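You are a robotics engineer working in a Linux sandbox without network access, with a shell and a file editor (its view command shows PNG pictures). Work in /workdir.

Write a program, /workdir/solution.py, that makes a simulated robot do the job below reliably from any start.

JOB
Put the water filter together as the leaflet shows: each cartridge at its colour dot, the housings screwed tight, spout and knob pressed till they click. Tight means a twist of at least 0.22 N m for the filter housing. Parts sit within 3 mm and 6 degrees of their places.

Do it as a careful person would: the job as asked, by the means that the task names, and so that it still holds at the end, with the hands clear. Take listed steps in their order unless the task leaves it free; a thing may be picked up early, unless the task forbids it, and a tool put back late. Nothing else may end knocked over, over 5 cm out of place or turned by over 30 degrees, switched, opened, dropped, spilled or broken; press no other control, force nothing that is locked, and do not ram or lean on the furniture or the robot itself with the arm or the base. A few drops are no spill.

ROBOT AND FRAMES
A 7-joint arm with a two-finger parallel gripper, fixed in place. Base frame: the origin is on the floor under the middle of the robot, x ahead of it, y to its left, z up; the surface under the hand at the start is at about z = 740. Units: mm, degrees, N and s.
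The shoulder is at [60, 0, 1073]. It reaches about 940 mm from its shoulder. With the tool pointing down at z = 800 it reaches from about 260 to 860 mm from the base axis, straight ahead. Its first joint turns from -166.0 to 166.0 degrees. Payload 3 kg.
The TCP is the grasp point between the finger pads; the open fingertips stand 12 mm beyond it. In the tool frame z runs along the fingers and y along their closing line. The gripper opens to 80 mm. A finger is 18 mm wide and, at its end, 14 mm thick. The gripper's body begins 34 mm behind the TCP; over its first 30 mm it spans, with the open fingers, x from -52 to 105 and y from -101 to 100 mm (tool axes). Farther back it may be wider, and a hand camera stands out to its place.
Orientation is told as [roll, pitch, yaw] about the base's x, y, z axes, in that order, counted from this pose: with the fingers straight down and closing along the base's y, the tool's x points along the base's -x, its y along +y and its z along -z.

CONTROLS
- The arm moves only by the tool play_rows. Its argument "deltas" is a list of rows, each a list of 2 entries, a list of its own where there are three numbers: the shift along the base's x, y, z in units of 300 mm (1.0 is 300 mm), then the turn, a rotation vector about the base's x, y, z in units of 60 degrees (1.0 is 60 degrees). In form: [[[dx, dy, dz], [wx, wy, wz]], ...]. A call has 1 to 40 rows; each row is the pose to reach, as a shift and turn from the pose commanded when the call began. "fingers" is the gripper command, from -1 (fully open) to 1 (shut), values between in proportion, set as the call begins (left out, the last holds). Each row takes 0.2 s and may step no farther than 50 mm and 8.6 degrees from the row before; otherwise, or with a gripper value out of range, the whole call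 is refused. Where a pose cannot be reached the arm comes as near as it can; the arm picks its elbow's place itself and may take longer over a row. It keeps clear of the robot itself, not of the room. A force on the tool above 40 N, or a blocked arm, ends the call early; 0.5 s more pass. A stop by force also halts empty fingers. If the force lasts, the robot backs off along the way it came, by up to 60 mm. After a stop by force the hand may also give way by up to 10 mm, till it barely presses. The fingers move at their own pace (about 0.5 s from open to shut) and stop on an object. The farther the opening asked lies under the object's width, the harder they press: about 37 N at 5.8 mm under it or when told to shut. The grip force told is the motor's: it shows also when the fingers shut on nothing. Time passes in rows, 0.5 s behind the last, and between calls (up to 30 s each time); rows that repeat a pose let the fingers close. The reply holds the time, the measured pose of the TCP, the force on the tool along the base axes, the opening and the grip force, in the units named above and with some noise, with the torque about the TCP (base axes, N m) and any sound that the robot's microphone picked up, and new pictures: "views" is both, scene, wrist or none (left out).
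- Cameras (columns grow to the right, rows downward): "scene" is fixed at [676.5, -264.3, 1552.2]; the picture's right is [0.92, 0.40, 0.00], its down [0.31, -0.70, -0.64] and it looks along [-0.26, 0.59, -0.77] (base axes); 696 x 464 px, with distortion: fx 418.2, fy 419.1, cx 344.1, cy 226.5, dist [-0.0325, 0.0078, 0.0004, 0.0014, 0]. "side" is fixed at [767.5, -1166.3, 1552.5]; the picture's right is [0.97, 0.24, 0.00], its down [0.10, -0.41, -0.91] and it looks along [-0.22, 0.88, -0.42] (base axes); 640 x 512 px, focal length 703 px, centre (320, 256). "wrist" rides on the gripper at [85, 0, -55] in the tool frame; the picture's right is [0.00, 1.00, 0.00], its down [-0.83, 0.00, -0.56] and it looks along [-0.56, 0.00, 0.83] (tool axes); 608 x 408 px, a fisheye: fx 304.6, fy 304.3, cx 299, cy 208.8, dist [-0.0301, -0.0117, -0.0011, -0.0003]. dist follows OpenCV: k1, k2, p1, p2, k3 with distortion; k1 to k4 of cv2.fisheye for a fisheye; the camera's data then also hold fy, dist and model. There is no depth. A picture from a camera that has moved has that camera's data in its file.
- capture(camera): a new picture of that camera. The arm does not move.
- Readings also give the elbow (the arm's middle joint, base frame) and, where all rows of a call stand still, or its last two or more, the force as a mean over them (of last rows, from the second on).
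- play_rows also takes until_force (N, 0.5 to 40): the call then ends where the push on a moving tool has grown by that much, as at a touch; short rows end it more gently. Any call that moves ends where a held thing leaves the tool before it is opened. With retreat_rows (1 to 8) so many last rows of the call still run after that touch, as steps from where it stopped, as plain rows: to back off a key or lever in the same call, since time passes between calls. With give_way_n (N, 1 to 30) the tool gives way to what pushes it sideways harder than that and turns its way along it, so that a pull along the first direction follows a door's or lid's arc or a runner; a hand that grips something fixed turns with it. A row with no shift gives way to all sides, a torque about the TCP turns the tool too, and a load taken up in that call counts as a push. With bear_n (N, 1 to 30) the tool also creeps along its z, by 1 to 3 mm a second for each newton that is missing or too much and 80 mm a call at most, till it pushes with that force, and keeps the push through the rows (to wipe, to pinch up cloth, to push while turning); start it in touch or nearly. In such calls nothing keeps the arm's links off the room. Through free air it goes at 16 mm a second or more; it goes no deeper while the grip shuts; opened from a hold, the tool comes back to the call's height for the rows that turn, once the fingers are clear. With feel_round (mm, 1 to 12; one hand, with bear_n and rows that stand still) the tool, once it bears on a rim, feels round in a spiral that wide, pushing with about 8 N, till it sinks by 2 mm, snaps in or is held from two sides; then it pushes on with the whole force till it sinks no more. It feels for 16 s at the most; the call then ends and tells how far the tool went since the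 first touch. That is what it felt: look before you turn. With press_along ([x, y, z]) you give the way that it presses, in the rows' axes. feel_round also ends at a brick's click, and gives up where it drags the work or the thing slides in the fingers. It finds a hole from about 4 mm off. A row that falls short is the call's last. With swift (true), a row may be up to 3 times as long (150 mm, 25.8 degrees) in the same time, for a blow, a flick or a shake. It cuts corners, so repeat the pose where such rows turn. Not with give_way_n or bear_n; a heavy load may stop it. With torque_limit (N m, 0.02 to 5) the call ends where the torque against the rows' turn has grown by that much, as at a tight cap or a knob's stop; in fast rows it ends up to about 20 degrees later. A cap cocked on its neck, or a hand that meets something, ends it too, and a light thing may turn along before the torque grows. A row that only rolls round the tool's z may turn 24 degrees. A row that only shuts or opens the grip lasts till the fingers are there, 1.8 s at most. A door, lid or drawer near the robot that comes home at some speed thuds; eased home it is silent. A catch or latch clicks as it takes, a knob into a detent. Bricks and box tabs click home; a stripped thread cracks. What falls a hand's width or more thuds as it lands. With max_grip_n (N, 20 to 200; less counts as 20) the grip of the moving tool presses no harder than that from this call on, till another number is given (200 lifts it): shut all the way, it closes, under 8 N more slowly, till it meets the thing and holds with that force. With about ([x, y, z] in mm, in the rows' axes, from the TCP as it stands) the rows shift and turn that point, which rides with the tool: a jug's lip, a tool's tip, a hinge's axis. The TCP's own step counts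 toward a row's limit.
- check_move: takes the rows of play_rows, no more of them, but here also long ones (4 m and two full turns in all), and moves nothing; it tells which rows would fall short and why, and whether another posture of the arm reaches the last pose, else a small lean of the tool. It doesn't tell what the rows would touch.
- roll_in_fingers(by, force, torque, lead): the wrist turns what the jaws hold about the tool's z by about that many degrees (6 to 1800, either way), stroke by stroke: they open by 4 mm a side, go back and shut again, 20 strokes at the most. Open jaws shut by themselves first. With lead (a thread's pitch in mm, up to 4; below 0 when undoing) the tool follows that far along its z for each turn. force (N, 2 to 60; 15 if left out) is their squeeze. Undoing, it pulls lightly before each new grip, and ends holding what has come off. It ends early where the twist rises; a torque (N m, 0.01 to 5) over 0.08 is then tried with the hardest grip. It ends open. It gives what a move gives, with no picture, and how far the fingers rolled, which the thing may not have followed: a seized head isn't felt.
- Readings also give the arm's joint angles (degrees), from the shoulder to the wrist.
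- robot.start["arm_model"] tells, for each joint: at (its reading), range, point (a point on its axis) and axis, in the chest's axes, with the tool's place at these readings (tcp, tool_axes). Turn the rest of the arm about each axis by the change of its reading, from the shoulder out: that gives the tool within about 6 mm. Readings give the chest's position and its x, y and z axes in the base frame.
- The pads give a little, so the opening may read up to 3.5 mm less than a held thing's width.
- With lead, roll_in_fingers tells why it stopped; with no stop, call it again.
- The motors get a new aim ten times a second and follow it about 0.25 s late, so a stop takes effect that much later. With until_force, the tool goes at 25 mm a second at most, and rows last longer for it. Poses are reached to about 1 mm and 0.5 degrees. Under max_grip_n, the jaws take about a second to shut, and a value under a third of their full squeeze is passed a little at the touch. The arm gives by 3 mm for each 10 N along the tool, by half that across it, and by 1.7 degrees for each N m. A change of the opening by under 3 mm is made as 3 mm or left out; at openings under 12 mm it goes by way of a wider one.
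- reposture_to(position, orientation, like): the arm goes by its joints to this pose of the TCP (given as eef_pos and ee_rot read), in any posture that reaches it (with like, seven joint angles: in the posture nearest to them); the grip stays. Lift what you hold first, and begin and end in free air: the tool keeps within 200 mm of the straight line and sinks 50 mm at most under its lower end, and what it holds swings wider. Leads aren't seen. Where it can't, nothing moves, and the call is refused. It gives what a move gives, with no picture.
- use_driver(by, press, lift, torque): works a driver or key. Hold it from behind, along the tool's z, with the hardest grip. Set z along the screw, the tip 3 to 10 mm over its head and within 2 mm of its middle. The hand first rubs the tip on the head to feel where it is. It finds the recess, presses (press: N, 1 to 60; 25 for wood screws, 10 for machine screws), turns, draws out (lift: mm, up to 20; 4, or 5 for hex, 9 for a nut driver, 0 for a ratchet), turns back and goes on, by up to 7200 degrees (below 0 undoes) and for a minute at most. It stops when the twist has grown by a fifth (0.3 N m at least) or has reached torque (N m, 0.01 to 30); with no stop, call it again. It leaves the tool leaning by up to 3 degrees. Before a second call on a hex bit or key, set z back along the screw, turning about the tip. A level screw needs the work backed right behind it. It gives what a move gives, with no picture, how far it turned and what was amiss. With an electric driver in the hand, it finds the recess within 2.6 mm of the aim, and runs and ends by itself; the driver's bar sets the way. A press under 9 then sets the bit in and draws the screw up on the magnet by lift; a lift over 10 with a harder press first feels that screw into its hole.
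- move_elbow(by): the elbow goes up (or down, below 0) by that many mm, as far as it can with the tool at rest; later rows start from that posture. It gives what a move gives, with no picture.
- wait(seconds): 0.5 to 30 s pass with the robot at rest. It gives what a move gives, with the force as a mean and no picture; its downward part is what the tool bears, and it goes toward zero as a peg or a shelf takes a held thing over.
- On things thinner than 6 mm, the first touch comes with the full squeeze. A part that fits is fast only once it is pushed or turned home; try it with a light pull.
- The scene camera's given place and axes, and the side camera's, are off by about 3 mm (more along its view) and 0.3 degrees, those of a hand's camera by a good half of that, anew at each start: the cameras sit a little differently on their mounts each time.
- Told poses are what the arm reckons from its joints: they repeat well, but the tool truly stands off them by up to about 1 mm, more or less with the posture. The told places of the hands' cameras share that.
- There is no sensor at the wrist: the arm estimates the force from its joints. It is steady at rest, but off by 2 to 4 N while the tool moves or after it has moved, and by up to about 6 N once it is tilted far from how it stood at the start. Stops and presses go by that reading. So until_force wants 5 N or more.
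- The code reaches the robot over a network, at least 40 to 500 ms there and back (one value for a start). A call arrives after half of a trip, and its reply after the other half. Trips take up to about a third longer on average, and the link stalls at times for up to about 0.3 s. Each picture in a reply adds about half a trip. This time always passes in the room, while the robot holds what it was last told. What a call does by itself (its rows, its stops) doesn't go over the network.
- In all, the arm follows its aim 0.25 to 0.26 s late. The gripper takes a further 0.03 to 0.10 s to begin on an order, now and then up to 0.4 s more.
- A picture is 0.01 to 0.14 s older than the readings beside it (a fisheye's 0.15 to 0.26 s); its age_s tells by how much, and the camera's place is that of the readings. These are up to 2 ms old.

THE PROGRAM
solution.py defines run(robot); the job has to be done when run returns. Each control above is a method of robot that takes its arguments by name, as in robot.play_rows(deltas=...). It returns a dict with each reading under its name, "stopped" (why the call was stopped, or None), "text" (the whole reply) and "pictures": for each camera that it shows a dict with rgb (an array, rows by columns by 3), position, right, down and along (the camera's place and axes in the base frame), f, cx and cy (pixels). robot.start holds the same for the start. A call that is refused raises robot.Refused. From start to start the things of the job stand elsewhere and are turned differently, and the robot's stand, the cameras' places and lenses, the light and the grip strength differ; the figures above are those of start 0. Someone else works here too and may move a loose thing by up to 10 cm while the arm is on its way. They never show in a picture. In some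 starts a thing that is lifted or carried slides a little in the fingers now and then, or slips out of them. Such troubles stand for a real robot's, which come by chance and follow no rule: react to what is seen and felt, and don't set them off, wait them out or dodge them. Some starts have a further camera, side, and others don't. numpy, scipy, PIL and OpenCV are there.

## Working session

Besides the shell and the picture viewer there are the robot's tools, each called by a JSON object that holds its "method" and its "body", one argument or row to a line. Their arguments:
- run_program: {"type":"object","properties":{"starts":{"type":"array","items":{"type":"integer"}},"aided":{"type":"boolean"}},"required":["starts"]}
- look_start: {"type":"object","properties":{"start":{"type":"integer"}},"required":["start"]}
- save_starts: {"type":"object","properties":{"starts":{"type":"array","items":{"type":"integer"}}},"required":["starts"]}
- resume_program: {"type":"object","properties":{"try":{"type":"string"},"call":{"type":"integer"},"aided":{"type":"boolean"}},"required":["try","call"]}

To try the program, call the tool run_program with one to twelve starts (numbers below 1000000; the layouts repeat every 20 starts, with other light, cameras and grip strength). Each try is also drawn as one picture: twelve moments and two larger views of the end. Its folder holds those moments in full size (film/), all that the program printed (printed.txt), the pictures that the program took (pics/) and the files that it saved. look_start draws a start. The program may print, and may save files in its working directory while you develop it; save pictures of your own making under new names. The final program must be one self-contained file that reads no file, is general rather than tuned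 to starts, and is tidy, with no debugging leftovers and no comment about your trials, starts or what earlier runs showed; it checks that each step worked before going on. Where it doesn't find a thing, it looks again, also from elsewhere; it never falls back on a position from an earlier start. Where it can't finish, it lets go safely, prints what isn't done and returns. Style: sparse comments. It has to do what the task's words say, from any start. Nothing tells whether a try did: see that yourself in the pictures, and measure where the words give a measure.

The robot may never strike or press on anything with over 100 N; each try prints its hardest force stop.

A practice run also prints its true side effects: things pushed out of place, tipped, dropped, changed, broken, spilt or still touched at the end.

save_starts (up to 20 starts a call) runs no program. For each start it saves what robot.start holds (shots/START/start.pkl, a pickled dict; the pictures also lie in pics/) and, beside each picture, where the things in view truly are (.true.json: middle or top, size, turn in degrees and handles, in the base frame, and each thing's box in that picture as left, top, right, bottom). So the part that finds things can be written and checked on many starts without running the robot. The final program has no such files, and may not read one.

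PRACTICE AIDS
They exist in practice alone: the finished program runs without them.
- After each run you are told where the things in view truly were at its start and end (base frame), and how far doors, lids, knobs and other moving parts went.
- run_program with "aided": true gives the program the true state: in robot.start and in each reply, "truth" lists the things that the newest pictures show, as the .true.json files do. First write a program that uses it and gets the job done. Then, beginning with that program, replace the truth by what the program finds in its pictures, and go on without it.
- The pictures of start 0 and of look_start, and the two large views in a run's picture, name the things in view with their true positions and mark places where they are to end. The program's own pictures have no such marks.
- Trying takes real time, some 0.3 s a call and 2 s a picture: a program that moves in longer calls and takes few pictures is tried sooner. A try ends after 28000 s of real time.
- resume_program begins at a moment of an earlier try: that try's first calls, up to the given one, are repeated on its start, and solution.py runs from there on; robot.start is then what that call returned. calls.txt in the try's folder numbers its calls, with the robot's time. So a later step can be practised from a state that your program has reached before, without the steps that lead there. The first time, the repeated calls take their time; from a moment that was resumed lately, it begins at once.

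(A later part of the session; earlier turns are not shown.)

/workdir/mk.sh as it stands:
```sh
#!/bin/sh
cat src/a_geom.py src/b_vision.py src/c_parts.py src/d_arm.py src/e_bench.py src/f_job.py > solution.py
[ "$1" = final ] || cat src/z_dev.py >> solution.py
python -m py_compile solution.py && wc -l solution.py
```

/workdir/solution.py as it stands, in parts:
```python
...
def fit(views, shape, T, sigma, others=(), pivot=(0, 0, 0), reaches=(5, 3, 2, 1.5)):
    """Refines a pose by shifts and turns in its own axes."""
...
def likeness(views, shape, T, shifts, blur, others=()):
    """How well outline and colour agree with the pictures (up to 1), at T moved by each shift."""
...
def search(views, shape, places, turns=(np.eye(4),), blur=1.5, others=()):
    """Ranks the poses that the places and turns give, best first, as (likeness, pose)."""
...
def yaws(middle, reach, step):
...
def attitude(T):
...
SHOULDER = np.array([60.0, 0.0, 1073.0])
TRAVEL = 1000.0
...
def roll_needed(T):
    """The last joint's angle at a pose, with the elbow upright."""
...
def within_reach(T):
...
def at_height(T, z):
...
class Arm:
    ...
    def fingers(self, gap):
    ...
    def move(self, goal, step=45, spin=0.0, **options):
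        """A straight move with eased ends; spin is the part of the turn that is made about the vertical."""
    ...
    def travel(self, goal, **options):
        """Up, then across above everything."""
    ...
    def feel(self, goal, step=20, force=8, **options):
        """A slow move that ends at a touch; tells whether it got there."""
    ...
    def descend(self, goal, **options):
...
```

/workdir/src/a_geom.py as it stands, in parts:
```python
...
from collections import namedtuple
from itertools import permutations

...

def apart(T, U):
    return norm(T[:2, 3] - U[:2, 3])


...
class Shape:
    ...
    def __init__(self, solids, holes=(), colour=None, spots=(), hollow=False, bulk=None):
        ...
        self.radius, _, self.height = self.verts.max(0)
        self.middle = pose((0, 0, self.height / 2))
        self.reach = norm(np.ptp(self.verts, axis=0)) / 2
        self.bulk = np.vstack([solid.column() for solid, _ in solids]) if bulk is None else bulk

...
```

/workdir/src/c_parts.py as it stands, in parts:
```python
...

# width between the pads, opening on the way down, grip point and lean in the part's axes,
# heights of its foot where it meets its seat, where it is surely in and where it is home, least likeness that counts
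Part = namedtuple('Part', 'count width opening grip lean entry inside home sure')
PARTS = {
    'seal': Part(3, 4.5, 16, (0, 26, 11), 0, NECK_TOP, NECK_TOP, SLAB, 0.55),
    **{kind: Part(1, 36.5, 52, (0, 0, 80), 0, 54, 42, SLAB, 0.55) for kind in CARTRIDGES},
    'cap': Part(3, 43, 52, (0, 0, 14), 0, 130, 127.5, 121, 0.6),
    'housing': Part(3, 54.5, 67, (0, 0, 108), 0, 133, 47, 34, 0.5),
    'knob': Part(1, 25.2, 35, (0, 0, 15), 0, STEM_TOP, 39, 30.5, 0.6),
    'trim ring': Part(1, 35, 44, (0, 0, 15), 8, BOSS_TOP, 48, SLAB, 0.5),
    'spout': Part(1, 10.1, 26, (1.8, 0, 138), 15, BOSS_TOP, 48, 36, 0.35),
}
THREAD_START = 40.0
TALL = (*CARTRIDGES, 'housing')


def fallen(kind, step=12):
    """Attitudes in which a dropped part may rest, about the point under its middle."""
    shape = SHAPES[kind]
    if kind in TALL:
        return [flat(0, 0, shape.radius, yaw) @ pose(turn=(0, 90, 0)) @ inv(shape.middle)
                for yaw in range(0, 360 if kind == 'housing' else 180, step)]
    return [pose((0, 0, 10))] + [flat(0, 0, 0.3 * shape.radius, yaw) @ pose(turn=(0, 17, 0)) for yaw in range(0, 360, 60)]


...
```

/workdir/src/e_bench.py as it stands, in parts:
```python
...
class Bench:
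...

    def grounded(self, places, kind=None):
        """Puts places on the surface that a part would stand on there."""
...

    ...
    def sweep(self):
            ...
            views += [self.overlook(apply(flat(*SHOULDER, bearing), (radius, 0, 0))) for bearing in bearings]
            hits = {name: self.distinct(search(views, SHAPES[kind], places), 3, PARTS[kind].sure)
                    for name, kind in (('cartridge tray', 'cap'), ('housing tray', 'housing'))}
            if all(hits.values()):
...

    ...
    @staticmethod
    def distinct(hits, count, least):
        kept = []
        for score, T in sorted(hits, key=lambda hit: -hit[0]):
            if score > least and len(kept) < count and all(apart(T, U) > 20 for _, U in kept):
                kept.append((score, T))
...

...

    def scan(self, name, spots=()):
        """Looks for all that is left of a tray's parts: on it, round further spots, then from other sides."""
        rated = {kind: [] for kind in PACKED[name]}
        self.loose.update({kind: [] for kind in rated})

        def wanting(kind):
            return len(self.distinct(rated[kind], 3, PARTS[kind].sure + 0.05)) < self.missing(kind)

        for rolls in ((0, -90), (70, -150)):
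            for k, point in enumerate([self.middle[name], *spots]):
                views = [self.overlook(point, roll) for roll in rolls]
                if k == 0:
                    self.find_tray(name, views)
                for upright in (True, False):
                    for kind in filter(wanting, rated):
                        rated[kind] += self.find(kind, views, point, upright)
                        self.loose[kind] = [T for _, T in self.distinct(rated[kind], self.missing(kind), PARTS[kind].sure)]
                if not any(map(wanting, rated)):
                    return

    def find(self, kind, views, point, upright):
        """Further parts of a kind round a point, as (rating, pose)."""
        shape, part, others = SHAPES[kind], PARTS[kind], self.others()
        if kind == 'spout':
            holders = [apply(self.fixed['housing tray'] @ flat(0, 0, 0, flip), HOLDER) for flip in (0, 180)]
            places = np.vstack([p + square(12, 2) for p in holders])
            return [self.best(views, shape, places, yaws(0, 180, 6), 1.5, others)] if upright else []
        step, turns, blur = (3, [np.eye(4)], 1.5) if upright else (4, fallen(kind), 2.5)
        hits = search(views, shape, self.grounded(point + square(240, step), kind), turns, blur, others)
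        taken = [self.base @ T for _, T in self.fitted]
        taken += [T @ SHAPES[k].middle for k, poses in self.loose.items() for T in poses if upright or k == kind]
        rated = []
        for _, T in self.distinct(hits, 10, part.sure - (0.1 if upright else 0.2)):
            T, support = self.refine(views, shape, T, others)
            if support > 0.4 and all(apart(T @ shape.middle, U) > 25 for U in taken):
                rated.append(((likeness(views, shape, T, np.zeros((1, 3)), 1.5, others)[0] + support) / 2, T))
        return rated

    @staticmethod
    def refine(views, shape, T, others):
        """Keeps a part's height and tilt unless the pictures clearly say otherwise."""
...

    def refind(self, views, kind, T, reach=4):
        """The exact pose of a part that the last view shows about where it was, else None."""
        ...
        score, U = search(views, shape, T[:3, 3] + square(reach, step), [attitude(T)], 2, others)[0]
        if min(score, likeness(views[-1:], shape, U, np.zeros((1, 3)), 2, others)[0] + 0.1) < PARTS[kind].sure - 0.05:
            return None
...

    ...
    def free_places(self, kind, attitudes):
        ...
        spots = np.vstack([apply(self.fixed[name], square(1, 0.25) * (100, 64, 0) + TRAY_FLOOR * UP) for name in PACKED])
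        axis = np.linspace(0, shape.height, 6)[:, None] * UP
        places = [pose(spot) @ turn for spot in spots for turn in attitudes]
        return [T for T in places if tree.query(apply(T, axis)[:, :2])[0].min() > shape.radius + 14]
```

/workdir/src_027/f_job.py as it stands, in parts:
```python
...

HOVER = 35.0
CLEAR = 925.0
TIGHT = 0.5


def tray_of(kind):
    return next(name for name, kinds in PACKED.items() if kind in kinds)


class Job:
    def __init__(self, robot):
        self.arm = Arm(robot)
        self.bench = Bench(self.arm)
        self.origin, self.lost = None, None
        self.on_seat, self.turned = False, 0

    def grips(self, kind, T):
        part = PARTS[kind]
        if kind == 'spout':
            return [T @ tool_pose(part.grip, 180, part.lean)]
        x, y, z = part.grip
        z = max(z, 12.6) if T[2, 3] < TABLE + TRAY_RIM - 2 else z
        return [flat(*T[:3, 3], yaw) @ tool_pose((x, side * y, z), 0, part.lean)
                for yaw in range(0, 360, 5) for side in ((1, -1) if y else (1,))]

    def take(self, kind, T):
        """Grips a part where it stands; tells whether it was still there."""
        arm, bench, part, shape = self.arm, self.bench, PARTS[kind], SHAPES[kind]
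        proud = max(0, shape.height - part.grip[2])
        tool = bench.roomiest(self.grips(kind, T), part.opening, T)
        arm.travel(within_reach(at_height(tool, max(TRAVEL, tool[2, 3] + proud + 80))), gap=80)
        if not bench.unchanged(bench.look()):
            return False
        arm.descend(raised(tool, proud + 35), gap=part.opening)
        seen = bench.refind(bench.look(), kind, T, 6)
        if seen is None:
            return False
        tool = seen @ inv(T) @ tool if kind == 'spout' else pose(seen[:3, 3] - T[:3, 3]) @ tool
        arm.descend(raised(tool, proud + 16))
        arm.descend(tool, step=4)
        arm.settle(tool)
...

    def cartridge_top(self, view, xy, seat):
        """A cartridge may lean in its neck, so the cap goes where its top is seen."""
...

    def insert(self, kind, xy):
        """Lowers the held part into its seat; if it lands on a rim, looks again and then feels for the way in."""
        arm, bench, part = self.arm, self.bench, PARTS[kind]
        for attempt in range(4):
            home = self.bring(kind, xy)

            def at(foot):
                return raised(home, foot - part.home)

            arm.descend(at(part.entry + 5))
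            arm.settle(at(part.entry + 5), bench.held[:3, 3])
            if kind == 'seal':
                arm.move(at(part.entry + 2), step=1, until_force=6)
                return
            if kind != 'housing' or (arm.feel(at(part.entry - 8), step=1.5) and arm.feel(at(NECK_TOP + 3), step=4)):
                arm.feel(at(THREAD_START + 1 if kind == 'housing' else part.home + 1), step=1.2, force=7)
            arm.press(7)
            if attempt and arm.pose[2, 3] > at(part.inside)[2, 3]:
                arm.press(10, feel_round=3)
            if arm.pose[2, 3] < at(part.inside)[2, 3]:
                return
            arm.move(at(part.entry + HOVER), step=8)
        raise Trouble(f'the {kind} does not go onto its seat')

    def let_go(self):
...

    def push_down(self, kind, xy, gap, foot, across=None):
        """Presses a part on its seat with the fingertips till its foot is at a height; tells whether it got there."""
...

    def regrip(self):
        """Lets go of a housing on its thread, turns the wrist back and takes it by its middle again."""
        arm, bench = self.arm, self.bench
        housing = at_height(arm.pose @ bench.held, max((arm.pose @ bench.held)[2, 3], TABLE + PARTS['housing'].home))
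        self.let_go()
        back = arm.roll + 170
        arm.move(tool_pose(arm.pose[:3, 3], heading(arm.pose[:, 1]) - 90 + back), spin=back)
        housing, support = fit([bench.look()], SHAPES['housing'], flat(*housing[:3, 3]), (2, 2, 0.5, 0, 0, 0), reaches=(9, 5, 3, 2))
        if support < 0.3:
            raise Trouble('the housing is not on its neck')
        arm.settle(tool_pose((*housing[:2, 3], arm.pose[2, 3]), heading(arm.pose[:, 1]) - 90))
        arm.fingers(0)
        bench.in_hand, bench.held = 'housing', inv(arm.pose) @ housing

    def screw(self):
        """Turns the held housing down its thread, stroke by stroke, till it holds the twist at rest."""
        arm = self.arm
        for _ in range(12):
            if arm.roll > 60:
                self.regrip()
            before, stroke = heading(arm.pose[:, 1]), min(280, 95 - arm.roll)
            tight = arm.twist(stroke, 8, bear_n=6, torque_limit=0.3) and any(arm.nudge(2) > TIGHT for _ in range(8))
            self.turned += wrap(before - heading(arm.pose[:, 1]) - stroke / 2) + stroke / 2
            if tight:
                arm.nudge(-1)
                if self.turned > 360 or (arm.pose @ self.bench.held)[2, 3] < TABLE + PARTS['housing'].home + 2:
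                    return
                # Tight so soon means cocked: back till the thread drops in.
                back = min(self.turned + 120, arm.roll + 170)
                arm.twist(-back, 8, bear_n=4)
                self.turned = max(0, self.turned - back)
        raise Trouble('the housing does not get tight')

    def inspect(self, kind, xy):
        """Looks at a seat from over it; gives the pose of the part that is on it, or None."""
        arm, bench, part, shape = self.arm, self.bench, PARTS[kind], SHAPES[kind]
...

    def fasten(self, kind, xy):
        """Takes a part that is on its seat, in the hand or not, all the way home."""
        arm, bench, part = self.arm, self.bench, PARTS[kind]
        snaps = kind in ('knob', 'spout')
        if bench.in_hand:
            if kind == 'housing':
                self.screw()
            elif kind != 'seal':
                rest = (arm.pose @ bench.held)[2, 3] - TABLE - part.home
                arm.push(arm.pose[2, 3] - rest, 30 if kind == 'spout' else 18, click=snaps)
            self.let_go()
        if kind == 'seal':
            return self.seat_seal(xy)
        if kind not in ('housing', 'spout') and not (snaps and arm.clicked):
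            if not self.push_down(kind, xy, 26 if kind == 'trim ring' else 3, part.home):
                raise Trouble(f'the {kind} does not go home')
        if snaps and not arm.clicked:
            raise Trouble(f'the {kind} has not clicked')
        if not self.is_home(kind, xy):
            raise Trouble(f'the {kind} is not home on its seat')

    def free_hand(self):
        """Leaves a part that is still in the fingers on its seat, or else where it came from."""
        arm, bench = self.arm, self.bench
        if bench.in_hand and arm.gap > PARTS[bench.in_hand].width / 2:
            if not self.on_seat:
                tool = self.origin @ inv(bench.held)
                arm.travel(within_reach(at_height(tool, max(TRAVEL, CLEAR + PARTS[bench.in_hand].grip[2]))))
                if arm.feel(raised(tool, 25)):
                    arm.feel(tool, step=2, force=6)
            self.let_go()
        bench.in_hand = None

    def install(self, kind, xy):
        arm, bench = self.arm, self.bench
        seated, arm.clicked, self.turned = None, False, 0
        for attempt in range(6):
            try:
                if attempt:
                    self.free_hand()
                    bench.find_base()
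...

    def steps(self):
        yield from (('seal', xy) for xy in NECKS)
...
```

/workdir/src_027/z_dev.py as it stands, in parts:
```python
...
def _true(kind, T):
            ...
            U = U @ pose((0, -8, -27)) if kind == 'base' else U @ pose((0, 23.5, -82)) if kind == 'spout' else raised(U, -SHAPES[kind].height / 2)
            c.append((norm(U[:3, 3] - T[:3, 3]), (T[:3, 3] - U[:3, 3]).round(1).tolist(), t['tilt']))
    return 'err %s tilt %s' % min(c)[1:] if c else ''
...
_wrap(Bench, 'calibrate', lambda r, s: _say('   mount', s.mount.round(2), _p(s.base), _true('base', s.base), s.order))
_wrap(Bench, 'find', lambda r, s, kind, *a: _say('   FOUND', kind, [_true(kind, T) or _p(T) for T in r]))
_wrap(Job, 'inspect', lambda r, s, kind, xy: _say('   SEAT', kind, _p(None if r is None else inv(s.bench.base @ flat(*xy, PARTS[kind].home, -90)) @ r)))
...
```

View /workdir/tmp/a.jpg

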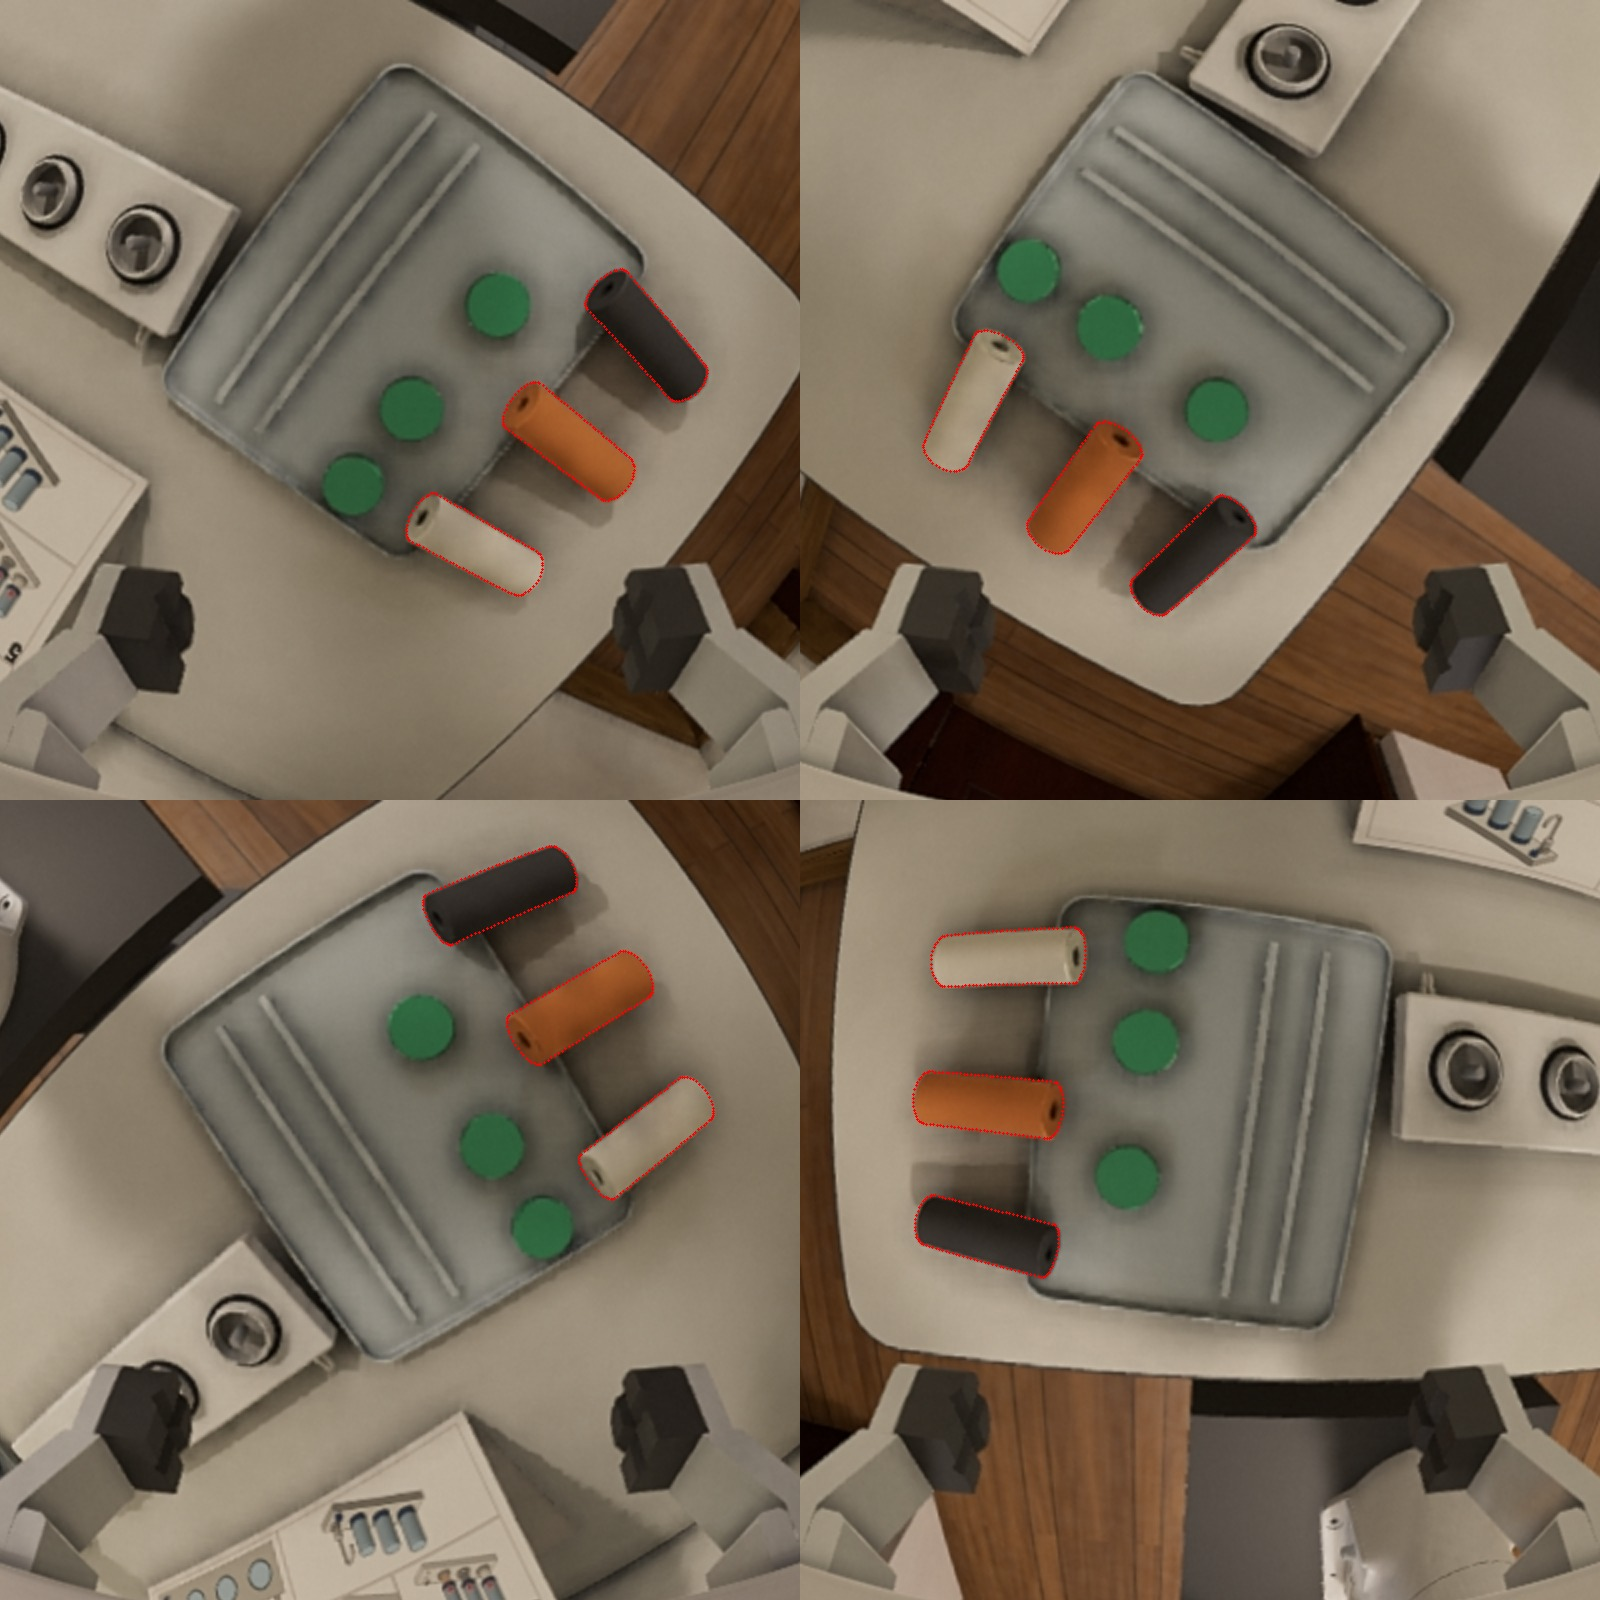

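```bash
cd /workdir/tmp; python - <<'E'
from ed import *
between('c_parts.py','# width between the pads','THREAD_START','''# width between the pads, opening on the way down, grip point and lean in the part's axes,
# heights of its foot where it meets its seat, where it is surely in and where it is home,
# the least likeness that counts, and the rating that leaves no doubt
Part = namedtuple('Part', 'count width opening grip lean entry inside home likely sure')
PARTS = {
    'seal': Part(3, 4.5, 16, (0, 26, 11), 0, NECK_TOP, NECK_TOP, SLAB, 0.55, 0.72),
    **{kind: Part(1, 36.5, 52, (0, 0, 80), 0, 54, 42, SLAB, 0.55, 0.82) for kind in CARTRIDGES},
    'cap': Part(3, 42.7, 52, (0, 0, 14), 0, 130, 127.5, 121, 0.6, 0.8),
    'housing': Part(3, 54.5, 67, (0, 0, 108), 0, 133, 47, 34, 0.5, 0.6),
    'knob': Part(1, 25.2, 35, (0, 0, 15), 0, STEM_TOP, 39, 30.5, 0.6, 0.72),
    'trim ring': Part(1, 34.5, 44, (0, 0, 15), 8, BOSS_TOP, 48, SLAB, 0.5, 0.64),
    'spout': Part(1, 10, 26, (1.8, 0, 138), 15, BOSS_TOP, 48, 36, 0.33, 0.36),
}
''')
sub('c_parts.py','''    shape = SHAPES[kind]
    if kind in TALL:
        return [flat(0, 0, shape.radius, yaw) @ pose(turn=(0, 90, 0)) @ inv(shape.middle)
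                for yaw in range(0, 360 if kind == 'housing' else 180, step)]
''','''    shape = SHAPES[kind]
    if kind in (*CARTRIDGES, 'housing'):
        return [flat(0, 0, shape.radius, yaw) @ pose(turn=(0, 90, 0)) @ inv(shape.middle)
                for yaw in range(0, 360 if kind == 'housing' else 180, 12)]
''')
sub('c_parts.py',"TALL = (*CARTRIDGES, 'housing')\n","")
sub('c_parts.py',"def fallen(kind, step=12)","def fallen(kind)")
sub('e_bench.py',"3, PARTS[kind].sure)\n                    for name","3, PARTS[kind].likely)\n                    for name")
between('e_bench.py','    def scan(self','    def refind','''    def scan(self, name, spots=()):
        """Looks for all that is left of a tray's parts: on it, round further spots, then from other sides."""
        rated = {kind: [] for kind in PACKED[name]}

        def keep(kind, least):
            self.loose[kind] = [T for _, T in self.distinct(rated[kind], self.missing(kind), least)]
            return len(self.loose[kind]) == self.missing(kind)

        for rolls, k in product(((0, -90), (70, -150)), range(1 + len(spots))):
            point = [self.middle[name], *spots][k]
            views = [self.overlook(point, roll) for roll in rolls]
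            if k == 0:
                self.find_tray(name, views)
            for upright in (True, False):
                for kind in [kind for kind in rated if not keep(kind, PARTS[kind].sure)]:
                    rated[kind] += self.find(kind, views, point, upright)
                    keep(kind, PARTS[kind].sure)
            if all(len(self.loose[kind]) == self.missing(kind) for kind in rated):
                return True
        for kind in rated:
            keep(kind, PARTS[kind].likely)
        return False

    def find(self, kind, views, point, upright):
        """Further parts of a kind round a point, as (rating, pose)."""
        shape, others = SHAPES[kind], self.others()
        if not (upright or shape.colour):
            return []
        if kind == 'spout':
            holders = [apply(self.fixed['housing tray'] @ flat(0, 0, 0, flip), HOLDER) for flip in (0, 180)]
            return [self.best(views, shape, np.vstack([p + square(12, 2) for p in holders]), yaws(0, 180, 6), 1.5, others)]
        step, turns, blur = (3, [np.eye(4)], 1.5) if upright else (4, fallen(kind), 2.5)
        hits = search(views, shape, self.grounded(point + square(240, step), kind), turns, blur, others)
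        taken = [self.base @ T for _, T in self.fitted]
        taken += [T @ SHAPES[k].middle for k, poses in self.loose.items() for T in poses if upright or k == kind]
        rated = []
        for _, T in self.distinct(hits, 10, PARTS[kind].likely - (0.1 if upright else 0.2)):
            T, support = self.refine(views, shape, T, others)
            if support > 0.4 and all(apart(T @ shape.middle, U) > 25 for U in taken):
                rated.append(((likeness(views, shape, T, np.zeros((1, 3)), 1.5, others)[0] + support) / 2, T))
        return rated

    @staticmethod
    def refine(views, shape, T, others):
        """Fits a part; one that seems to stand level keeps its height and tilt unless they are clearly wrong."""
        kept = fit(views, shape, T, UPRIGHT, others, reaches=(4, 3, 2, 1.5))
        level = tilt(T) < 1
        if level and (kept[1] > 0.7 or not shape.colour):
            return kept
        freed = fit(views, shape, T, FREE, others, shape.middle[:3, 3], reaches=(9, 7, 5, 3, 2, 1.5))
        return freed if freed[1] > kept[1] + 0.2 * level else kept

''')
sub('a_geom.py','from itertools import permutations','from itertools import permutations, product')
sub('e_bench.py',"+ 0.1) < PARTS[kind].sure - 0.05:","+ 0.1) < PARTS[kind].likely - 0.05:")
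between('f_job.py','HOVER = 35.0','    def cartridge_top','''HOVER = 35.0
CLEAR = 925.0
TIGHT = 0.5
PECKS = ((0, 0), (0, 0), (1.5, 0), (-1.5, 0), (3, 0), (-3, 0), (0, 1.5), (0, -1.5), (4.5, 0), (-4.5, 0))


def tray_of(kind):
    return next(name for name, kinds in PACKED.items() if kind in kinds)


def grips(kind, T):
    """Poses of the tool that take a standing part."""
    part = PARTS[kind]
    if kind == 'spout':
        return [T @ tool_pose(part.grip, 180, part.lean)]
    x, y, z = part.grip
    z = max(z, 12.6) if T[2, 3] < TABLE + TRAY_RIM - 2 else z
    return [T @ flat(0, 0, 0, yaw) @ tool_pose((x, side * y, z), 0, part.lean)
            for yaw in range(0, 360, 5) for side in ((1, -1) if y else (1,))]


def lying_grips(kind, T, aslant):
    """Poses of the tool that take a lying part: aslant at its top end, or straight from above at its middle."""
    shape = SHAPES[kind]
    ends = [T, T @ shape.middle @ pose(turn=(0, 180, 0)) @ inv(shape.middle)][:2 if kind in CARTRIDGES else 1]
    z, ways = (shape.height - 20, ((45, 0), (54, 0))) if aslant else (shape.height / 2, ((90, 0), (90, 180)))
    tools = [U @ tool_pose((0, 0, z), heading(-U[2, :2]), lean) @ flat(0, 0, -back, roll)
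             for U in ends for lean, roll in ways for back in (3, 7)]
    return [tool for tool in tools if bends_well(tool) or not aslant]


class Job:
    def __init__(self, robot):
        self.arm = Arm(robot)
        self.bench = Bench(self.arm)
        self.origin, self.mishap = None, []
        self.on_seat, self.turned = False, 0

    def take(self, kind, T, tools):
        """Grips a part with the roomiest of some poses of the tool; tells whether it was still there."""
        arm, bench, part, shape = self.arm, self.bench, PARTS[kind], SHAPES[kind]
        tool = bench.roomiest(tools, part.opening, T)
        way = T[:3, 2] if tilt(T) < 45 else UP
        proud = max(0, ((apply(T, shape.verts) - tool[:3, 3]) @ way).max())
        views = []
        if kind == 'spout':
            # Chrome shows its ends badly, so it is seen from the side as well.
            sides = [T @ tool_pose((27, 0, 250), yaw) for yaw in (90, -90)]
            arm.travel(within_reach(min(sides, key=lambda U: abs(roll_needed(U) + 45))), gap=80)
            views.append(bench.look())
        arm.travel(within_reach(at_height(tool, max(TRAVEL, tool[2, 3] + proud + 80))), gap=80)
        views.append(bench.look())
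        if not bench.unchanged(views[-1]):
            return False
        arm.descend(pose((proud + 35) * way) @ tool, gap=part.opening)
        seen = bench.refind(views + [bench.look()], kind, T, 6)
        if seen is None:
            return False
        tool = seen @ inv(T) @ tool
        arm.descend(pose((proud + 16) * way) @ tool)
        arm.descend(tool, step=4)
        arm.settle(tool)
        arm.fingers(0)
        if abs(arm.gap - part.width) > max(1, 0.06 * part.width):
            arm.fingers(part.opening)
            raise Trouble(f'the fingers did not get the {kind}')
        bench.loose[kind] = [U for U in bench.loose[kind] if U is not T]
        spin = 0 if kind == 'spout' else heading((inv(seen) @ tool)[:, 1]) - 90
        self.origin = arm.pose
        arm.in_hand, arm.held = kind, inv(arm.pose) @ seen @ flat(0, 0, 0, spin)
        return True

    def lift(self):
        if not self.arm.move(raised(self.arm.pose, 25), step=6):
            raise Trouble(f'the {self.arm.in_hand} did not come up')

    def carry(self, tool):
        """Takes the held part to high over a pose of the tool."""
        self.arm.travel(within_reach(at_height(tool, max(TRAVEL, CLEAR + PARTS[self.arm.in_hand].grip[2]))))

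    def put_down(self, tool):
        self.carry(tool)
        if self.arm.feel(raised(tool, 30)):
            self.arm.feel(raised(tool, -2), step=2, force=6)
            self.arm.press(3, rows=4)
        self.arm.let_go()

    def stand_up(self, kind, T):
        """Sets a lying part on its foot; where the hand can't come at it aslant, lays it down elsewhere first."""
        arm, bench, shape = self.arm, self.bench, SHAPES[kind]
        points = bench.obstacles(T)

        def cramp(tool):
            return bench.cramp(tool, PARTS[kind].opening, points, grasping=True)

        direct = [tool for tool in lying_grips(kind, T, True) if cramp(tool) < 1.3]
        if not self.take(kind, T, direct or lying_grips(kind, T, False)):
            return False
        self.lift()
        bench.measure_held(bench.look())
        if direct:
            tools = [U @ inv(arm.held) for U in bench.free_places(kind, yaws(0, 170, 20))]
            costs = [cramp(tool) if bends_well(tool) else np.inf for tool in tools]
        else:
            level = pose(shape.radius * UP) @ attitude(tool_pose((0, 0, 0), 0) @ arm.held) @ inv(shape.middle)
            tools = [U @ inv(arm.held) for U in bench.free_places(kind, [turn @ level for turn in yaws(0, 170, 20)])]
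            costs = [cramp(tool) + min(map(cramp, lying_grips(kind, tool @ arm.held, True)), default=np.inf) for tool in tools]
        if min(costs, default=np.inf) > 3:
            raise Trouble(f'there is no room to stand the {kind} up')
        tool = tools[np.argmin(costs)]
        self.put_down(tool)
        bench.loose[kind].append(pose(bench.grounded(apply(tool @ arm.held, [(0, 0, 0)]))[0]) if direct else tool @ arm.held)
        return True

    def pick(self, kind):
        """Lifts the nearest part of a kind."""
        bench, misses = self.bench, 0
        for _ in range(8):
            if bench.loose[kind]:
                T = min(bench.loose[kind], key=lambda T: apart(T, pose(SHOULDER)))
                if tilt(T) < 45 and self.take(kind, T, grips(kind, T)):
                    return self.lift()
                if tilt(T) >= 45 and self.stand_up(kind, T):
                    continue
            misses += 1
            everywhere = misses > 1 or not bench.loose[kind]
            bench.scan(tray_of(kind), self.mishap + everywhere * bench.surroundings())
            if everywhere and not bench.loose[kind]:
                break
        raise Lost(f'no {kind} was found')

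    def bring(self, kind, xy):
        """Carries the held part to just over its seat; gives the pose in which it will be home."""
        arm, bench, part = self.arm, self.bench, PARTS[kind]
        for _ in range(3):
            turns = (-90,) if kind == 'spout' else range(0, 360, 5)
            tools = [bench.base @ flat(*xy, part.home, turn) @ inv(arm.held) for turn in turns]
            seat = inv(bench.base) @ bench.roomiest(tools, part.width + 8) @ arm.held
            if apart(arm.part, bench.base @ seat) > 8:
                self.carry(bench.base @ seat @ inv(arm.held))
            for _ in range(3):
                view = bench.look()
                bench.measure_held(view)
                if not bench.follow_base(view, xy):
                    break
                hover = bench.base @ at_height(seat, part.entry + HOVER) @ inv(arm.held)
                if abs(arm.pose[2, 3] - hover[2, 3]) < 25 and norm(rotvec(hover @ inv(arm.pose))) < 4:
                    return self.cartridge_top(view, xy, bench.base @ seat) if kind == 'cap' else bench.base @ seat
                arm.descend(hover)
            bench.find_base()
        raise Trouble('the base could not be made out')

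''')
between('f_job.py','    def insert(self','    def push_down','''    def insert(self, kind, xy):
        """Lowers the held part into its seat; if it lands on a rim, looks again and then tries a little to each side."""
        arm, part = self.arm, PARTS[kind]
        for peck in PECKS[:None if kind == 'spout' else 4]:
            home = self.bring(kind, xy) @ flat(*peck, 0) @ inv(arm.held)

            def at(foot):
                return raised(home, foot - part.home)

            arm.descend(at(part.entry + 5))
            arm.settle(at(part.entry + 5), arm.held[:3, 3])
            if kind == 'seal':
                # The inner finger has to open above the neck's rim.
                arm.move(at_height(home, max(at(part.entry + 2)[2, 3], TABLE + NECK_TOP + 14.5)), step=1, until_force=6)
                return
            if kind != 'housing' or (arm.feel(at(part.entry - 8), step=1.5) and arm.feel(at(NECK_TOP + 3), step=4)):
                arm.feel(at(THREAD_START + 1 if kind == 'housing' else part.home + 1), step=1.2, force=7)
            arm.press(7)
            if arm.pose[2, 3] < at(part.inside)[2, 3]:
                return
            arm.move(at(part.entry + HOVER), step=8)
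        raise Trouble(f'the {kind} does not go onto its seat')

''')
between('f_job.py','    def regrip(self','    def inspect','''    def regrip(self):
        """Lets go of a housing on its thread, turns the wrist back and takes it squarely again."""
        arm, part = self.arm, PARTS['housing']
        housing = flat(*arm.part[:2, 3], np.clip(arm.part[2, 3], TABLE + part.home, TABLE + THREAD_START))
        arm.let_go()
        back = arm.roll + 170
        yaw = heading(arm.pose[:, 1]) - 90 + back
        arm.move(tool_pose((*arm.pose[:2, 3], apply(housing, part.grip)[2]), yaw), spin=back)
        housing, support = fit([self.bench.look()], SHAPES['housing'], housing, (2, 2, 0.5, 0, 0, 0), reaches=(9, 5, 3, 2))
        if support < 0.3:
            raise Trouble('the housing is not on its neck')
        arm.settle(housing @ tool_pose(part.grip, yaw))
        arm.fingers(0)
        arm.in_hand, arm.held = 'housing', inv(arm.pose) @ housing

    def screw(self):
        """Turns the held housing down its thread, stroke by stroke, till it holds the twist at rest."""
        arm = self.arm
        for count in range(12):
            if count == 0 or arm.roll > 60:
                self.regrip()
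            before, stroke = heading(arm.pose[:, 1]), min(280, 95 - arm.roll)
            tight = arm.twist(stroke, 8, bear_n=6, torque_limit=0.3) and any(arm.nudge(2) > TIGHT for _ in range(8))
            self.turned += wrap(before - heading(arm.pose[:, 1]) - stroke / 2) + stroke / 2
            if tight:
                arm.nudge(-1)
                if self.turned > 360 or arm.part[2, 3] < TABLE + PARTS['housing'].home + 2:
                    return
                # Tight so soon means cocked: back till the thread drops in.
                back = min(self.turned + 120, arm.roll + 170)
                arm.twist(-back, 8, bear_n=4)
                self.turned = max(0, self.turned - back)
        raise Trouble('the housing does not get tight')

''')
between('f_job.py','    def fasten(self','    def steps','''    def fasten(self, kind, xy):
        """Takes a part that is on its seat, in the hand or not, all the way home."""
        arm, part = self.arm, PARTS[kind]
        snaps = kind in ('knob', 'spout')
        if arm.in_hand:
            if kind == 'housing':
                self.screw()
            elif kind != 'seal':
                arm.push(arm.pose[2, 3] - (arm.part[2, 3] - TABLE - part.home), 30 if kind == 'spout' else 18, click=snaps)
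            arm.let_go()
        if kind == 'seal':
            return self.seat_seal(xy)
        if kind not in ('housing', 'spout') and not (snaps and arm.clicked):
            if not self.push_down(kind, xy, 26 if kind == 'trim ring' else 3, part.home):
                raise Trouble(f'the {kind} does not go home')
        if snaps and not arm.clicked:
            raise Trouble(f'the {kind} has not clicked')
        if not self.is_home(kind, xy):
            raise Trouble(f'the {kind} is not home on its seat')

    def free_hand(self):
        """Leaves a part that is still in the fingers on its seat, or else where it came from."""
        if self.arm.in_hand and self.on_seat:
            self.arm.let_go()
        elif self.arm.in_hand:
            self.put_down(self.origin)

    def install(self, kind, xy):
        arm, bench = self.arm, self.bench
        seated, arm.clicked, self.turned = None, False, 0
        for attempt in range(6):
            try:
                if attempt:
                    self.free_hand()
                    bench.find_base()
                    seated = self.inspect(kind, xy)
                    if (seated is None or attempt % 2 == 0) and bench.scan(tray_of(kind), self.mishap):
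                        seated = None
                self.on_seat = seated is not None
                if not self.on_seat:
                    self.pick(kind)
                    self.insert(kind, xy)
                    self.on_seat = True
                elif kind in ('housing', 'spout'):
                    self.take_seated(kind, seated)
                self.fasten(kind, xy)
                return bench.add(kind, bench.base @ flat(*xy, PARTS[kind].home, -90))
            except Lost:
                raise
            except Trouble as trouble:
                print(f'Trying the {kind} again: {trouble}.')
                self.mishap = [arm.pose[:3, 3]]
        raise Trouble(f'the {kind} could not be fitted')

    def take_seated(self, kind, T):
        """Takes hold of a part that is on its seat already; a spout is swivelled to the front."""
        arm = self.arm
        if not self.take(kind, T, grips(kind, T)):
            raise Trouble(f'the {kind} could not be taken on its seat')
        if kind == 'spout':
            turn = wrap(heading(self.bench.base[:, 0]) - 90 - heading(arm.part[:, 0]))
            arm.move(arm.part @ flat(0, 0, 0, turn) @ inv(arm.held), until_force=10)

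''')
sub('e_bench.py','''    def grounded(self''','''    def surroundings(self):
        """Spots that between them cover the table round the base and the trays."""
        return [apply(self.base, (x, y, 0)) for x, y in ((0, -180), (0, 60), (-480, -120), (480, -120))]

    def grounded(self''')
sub('z_dev.py',"_wrap(Bench, 'find', lambda r, s, kind, *a: _say('   FOUND', kind, [_true(kind, T) or _p(T) for T in r]))","_wrap(Bench, 'find', lambda r, s, kind, *a: _say('   FOUND', kind, a[-1], ['%.2f %s %s' % (x, _p(T), _true(kind, T)) for x, T in sorted(r, key=lambda h: -h[0])[:4]]))")
sub('z_dev.py',"            c.append((norm(U[:3, 3] - T[:3, 3]), (T[:3, 3] - U[:3, 3]).round(1).tolist(), t['tilt']))","            d = T[:3, 3] - U[:3, 3] if kind in ('base', 'spout') else (T @ SHAPES[kind].middle)[:3, 3] - t['centre']\n            c.append((norm(d), d.round(1).tolist(), t['tilt']))")
E
cd ..; grep -n "bench.held\|bench.in_hand\|self.lost\|\.sure" src/*.py; ./mk.sh; python -m pyflakes solution.py 2>&1 | head
```

```text
src/e_bench.py:153:                for kind in [kind for kind in rated if not keep(kind, PARTS[kind].sure)]:
src/e_bench.py:155:                    keep(kind, PARTS[kind].sure)
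1331 solution.py
python3.13: No module named pyflakes
```

```bash
cd /workdir/tmp; python - <<'E'
from ed import *
sub('a_geom.py','''        self.middle = pose((0, 0, self.height / 2))
''','''        self.middle, self.axis = pose((0, 0, self.height / 2)), np.linspace(0, self.height, 7)[:, None] * UP
''')
sub('a_geom.py','''def apart(T, U):
    return norm(T[:2, 3] - U[:2, 3])
''','''def apart(T, U, pts=((0, 0, 0),)):
    """The least distance in plan between points that ride with one pose and with the other."""
    return norm((apply(T, pts)[:, None] - apply(U, pts))[..., :2], axis=2).min()
''')
sub('e_bench.py','''    def distinct(hits, count, least):''','''    def distinct(hits, count, least, pts=((0, 0, 0),)):''')
sub('e_bench.py',"all(apart(T, U) > 20 for _, U in kept)","all(apart(T, U, pts) > 20 for _, U in kept)")
sub('e_bench.py',"self.distinct(rated[kind], self.missing(kind), least)]","self.distinct(rated[kind], self.missing(kind), least, SHAPES[kind].axis)]")
sub('e_bench.py','''        axis = np.linspace(0, shape.height, 6)[:, None] * UP
''','')
sub('e_bench.py',"tree.query(apply(T, axis)","tree.query(apply(T, shape.axis)")
sub('f_job.py','''            self.arm.press(3, rows=4)
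''','')
E
cd ..; ./mk.sh
```

```text
1330 solution.py
```

{"method": "run_program", "body": {
  "starts": [6,16],
  "aided": true
}}

```text
start 6: the program ran to its end; ended at 1532 s after 715 calls; force stops 1, the hardest at 48 N; side effects: none; picture: runs/028_start6/film.png
truly, at the start (base frame, mm): water filter base middle [457.0, -83.0, 767.0], turned -89.0 degrees; housing seal middle [301.0, 189.0, 754.0], turned -3.0 degrees; sediment cartridge middle [491.0, 304.0, 794.0], turned -3.0 degrees; cartridge cap middle [350.0, 253.0, 750.0], turned -3.0 degrees; housing seal middle [392.0, 184.0, 754.0], turned -3.0 degrees; carbon cartridge middle [307.0, 314.0, 794.0], turned -3.0 degrees; cartridge cap middle [442.0, 248.0, 750.0], turned -3.0 degrees; housing seal middle [484.0, 179.0, 754.0], turned -3.0 degrees; mineral cartridge middle [399.0, 309.0, 794.0], turned -3.0 degrees; cartridge cap middle [511.0, 244.0, 750.0], turned -3.0 degrees; spout trim ring middle [290.0, -435.0, 750.0], turned 0.0 degrees; filter housing middle [303.0, -342.0, 805.0], turned 0.0 degrees; filter housing middle [395.0, -342.0, 805.0], turned 0.0 degrees; filter housing middle [487.0, -342.0, 805.0], turned 0.0 degrees; swivel spout middle [476.0, -440.0, 828.0], turned -90.0 degrees; valve knob middle [355.0, -435.0, 753.0], turned 0.0 degrees
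truly, at the end (base frame, mm): water filter base middle [457.0, -82.0, 767.0], turned -89.0 degrees; housing seal middle [447.0, 43.0, 772.0], turned -61.0 degrees; sediment cartridge middle [447.0, 42.0, 820.0], turned -38.0 degrees; cartridge cap middle [446.0, 42.0, 867.0], turned -72.0 degrees; housing seal middle [449.0, -47.0, 772.0], turned -62.0 degrees; carbon cartridge middle [449.0, -48.0, 820.0], turned -82.0 degrees; cartridge cap middle [449.0, -48.0, 868.0], turned -59.0 degrees; housing seal middle [451.0, -138.0, 772.0], turned -126.0 degrees; mineral cartridge middle [451.0, -138.0, 820.0], turned -88.0 degrees; cartridge cap middle [450.0, -138.0, 867.0], turned -12.0 degrees; spout trim ring middle [471.0, -217.0, 776.0], turned 114.0 degrees; filter housing middle [446.0, 42.0, 835.0], turned 27.0 degrees; filter housing middle [448.0, -48.0, 835.0], turned -10.0 degrees; filter housing middle [450.0, -137.0, 835.0], turned 13.0 degrees; swivel spout middle [448.0, -217.0, 858.0], turned -89.0 degrees; valve knob middle [425.0, -226.0, 780.0], turned 150.0 degrees
The water filter is put together.
cpu 61 looks 103

start 16: the program ran to its end; ended at 1831 s after 798 calls; force stops 0; side effects: none; picture: runs/028_start16/film.png
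truly, at the start (base frame, mm): water filter base middle [439.0, 393.0, 767.0], turned -43.0 degrees; housing seal middle [143.0, 491.0, 754.0], turned 41.0 degrees; sediment cartridge middle [200.0, 706.0, 794.0], turned 41.0 degrees; cartridge cap middle [135.0, 571.0, 750.0], turned 41.0 degrees; housing seal middle [213.0, 551.0, 754.0], turned 41.0 degrees; carbon cartridge middle [61.0, 585.0, 794.0], turned 41.0 degrees; cartridge cap middle [204.0, 631.0, 750.0], turned 41.0 degrees; housing seal middle [282.0, 612.0, 754.0], turned 41.0 degrees; mineral cartridge middle [131.0, 646.0, 794.0], turned 41.0 degrees; cartridge cap middle [256.0, 677.0, 750.0], turned 41.0 degrees; spout trim ring middle [583.0, 39.0, 750.0], turned 45.0 degrees; filter housing middle [527.0, 114.0, 805.0], turned 45.0 degrees; filter housing middle [592.0, 179.0, 805.0], turned 45.0 degrees; filter housing middle [657.0, 244.0, 805.0], turned 45.0 degrees; swivel spout middle [719.0, 167.0, 828.0], turned -45.0 degrees; valve knob middle [629.0, 85.0, 753.0], turned 45.0 degrees
truly, at the end (base frame, mm): water filter base middle [438.0, 393.0, 767.0], turned -44.0 degrees; housing seal middle [342.0, 474.0, 772.0], turned -9.0 degrees; sediment cartridge middle [342.0, 474.0, 820.0], turned 17.0 degrees; cartridge cap middle [342.0, 474.0, 867.0], turned -8.0 degrees; housing seal middle [407.0, 412.0, 772.0], turned -18.0 degrees; carbon cartridge middle [407.0, 412.0, 820.0], turned 56.0 degrees; cartridge cap middle [407.0, 412.0, 867.0], turned -12.0 degrees; housing seal middle [473.0, 349.0, 772.0], turned -74.0 degrees; mineral cartridge middle [471.0, 350.0, 820.0], turned -44.0 degrees; cartridge cap middle [472.0, 350.0, 867.0], turned 43.0 degrees; spout trim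 ring middle [583.0, 39.0, 750.0], turned 45.0 degrees; filter housing middle [341.0, 473.0, 835.0], turned 73.0 degrees; filter housing middle [407.0, 411.0, 835.0], turned 111.0 degrees; filter housing middle [472.0, 349.0, 835.0], turned 58.0 degrees; swivel spout middle [719.0, 167.0, 828.0], turned -45.0 degrees; valve knob middle [542.0, 222.0, 754.0], turned -97.0 degrees
Trying the knob again: the hand met something on the way down.
Trying the knob again: the hand met something on the way down.
Trying the knob again: the hand met something on the way down.
Trying the knob again: the knob does not go home.
Trying the knob again: the knob does not go onto its seat.
Trying the knob again: the hand met something on the way down.
Stopped: the knob could not be fitted. Not fitted: 1 x knob, 1 x trim ring, 1 x spout.
cpu 150 looks 133
```

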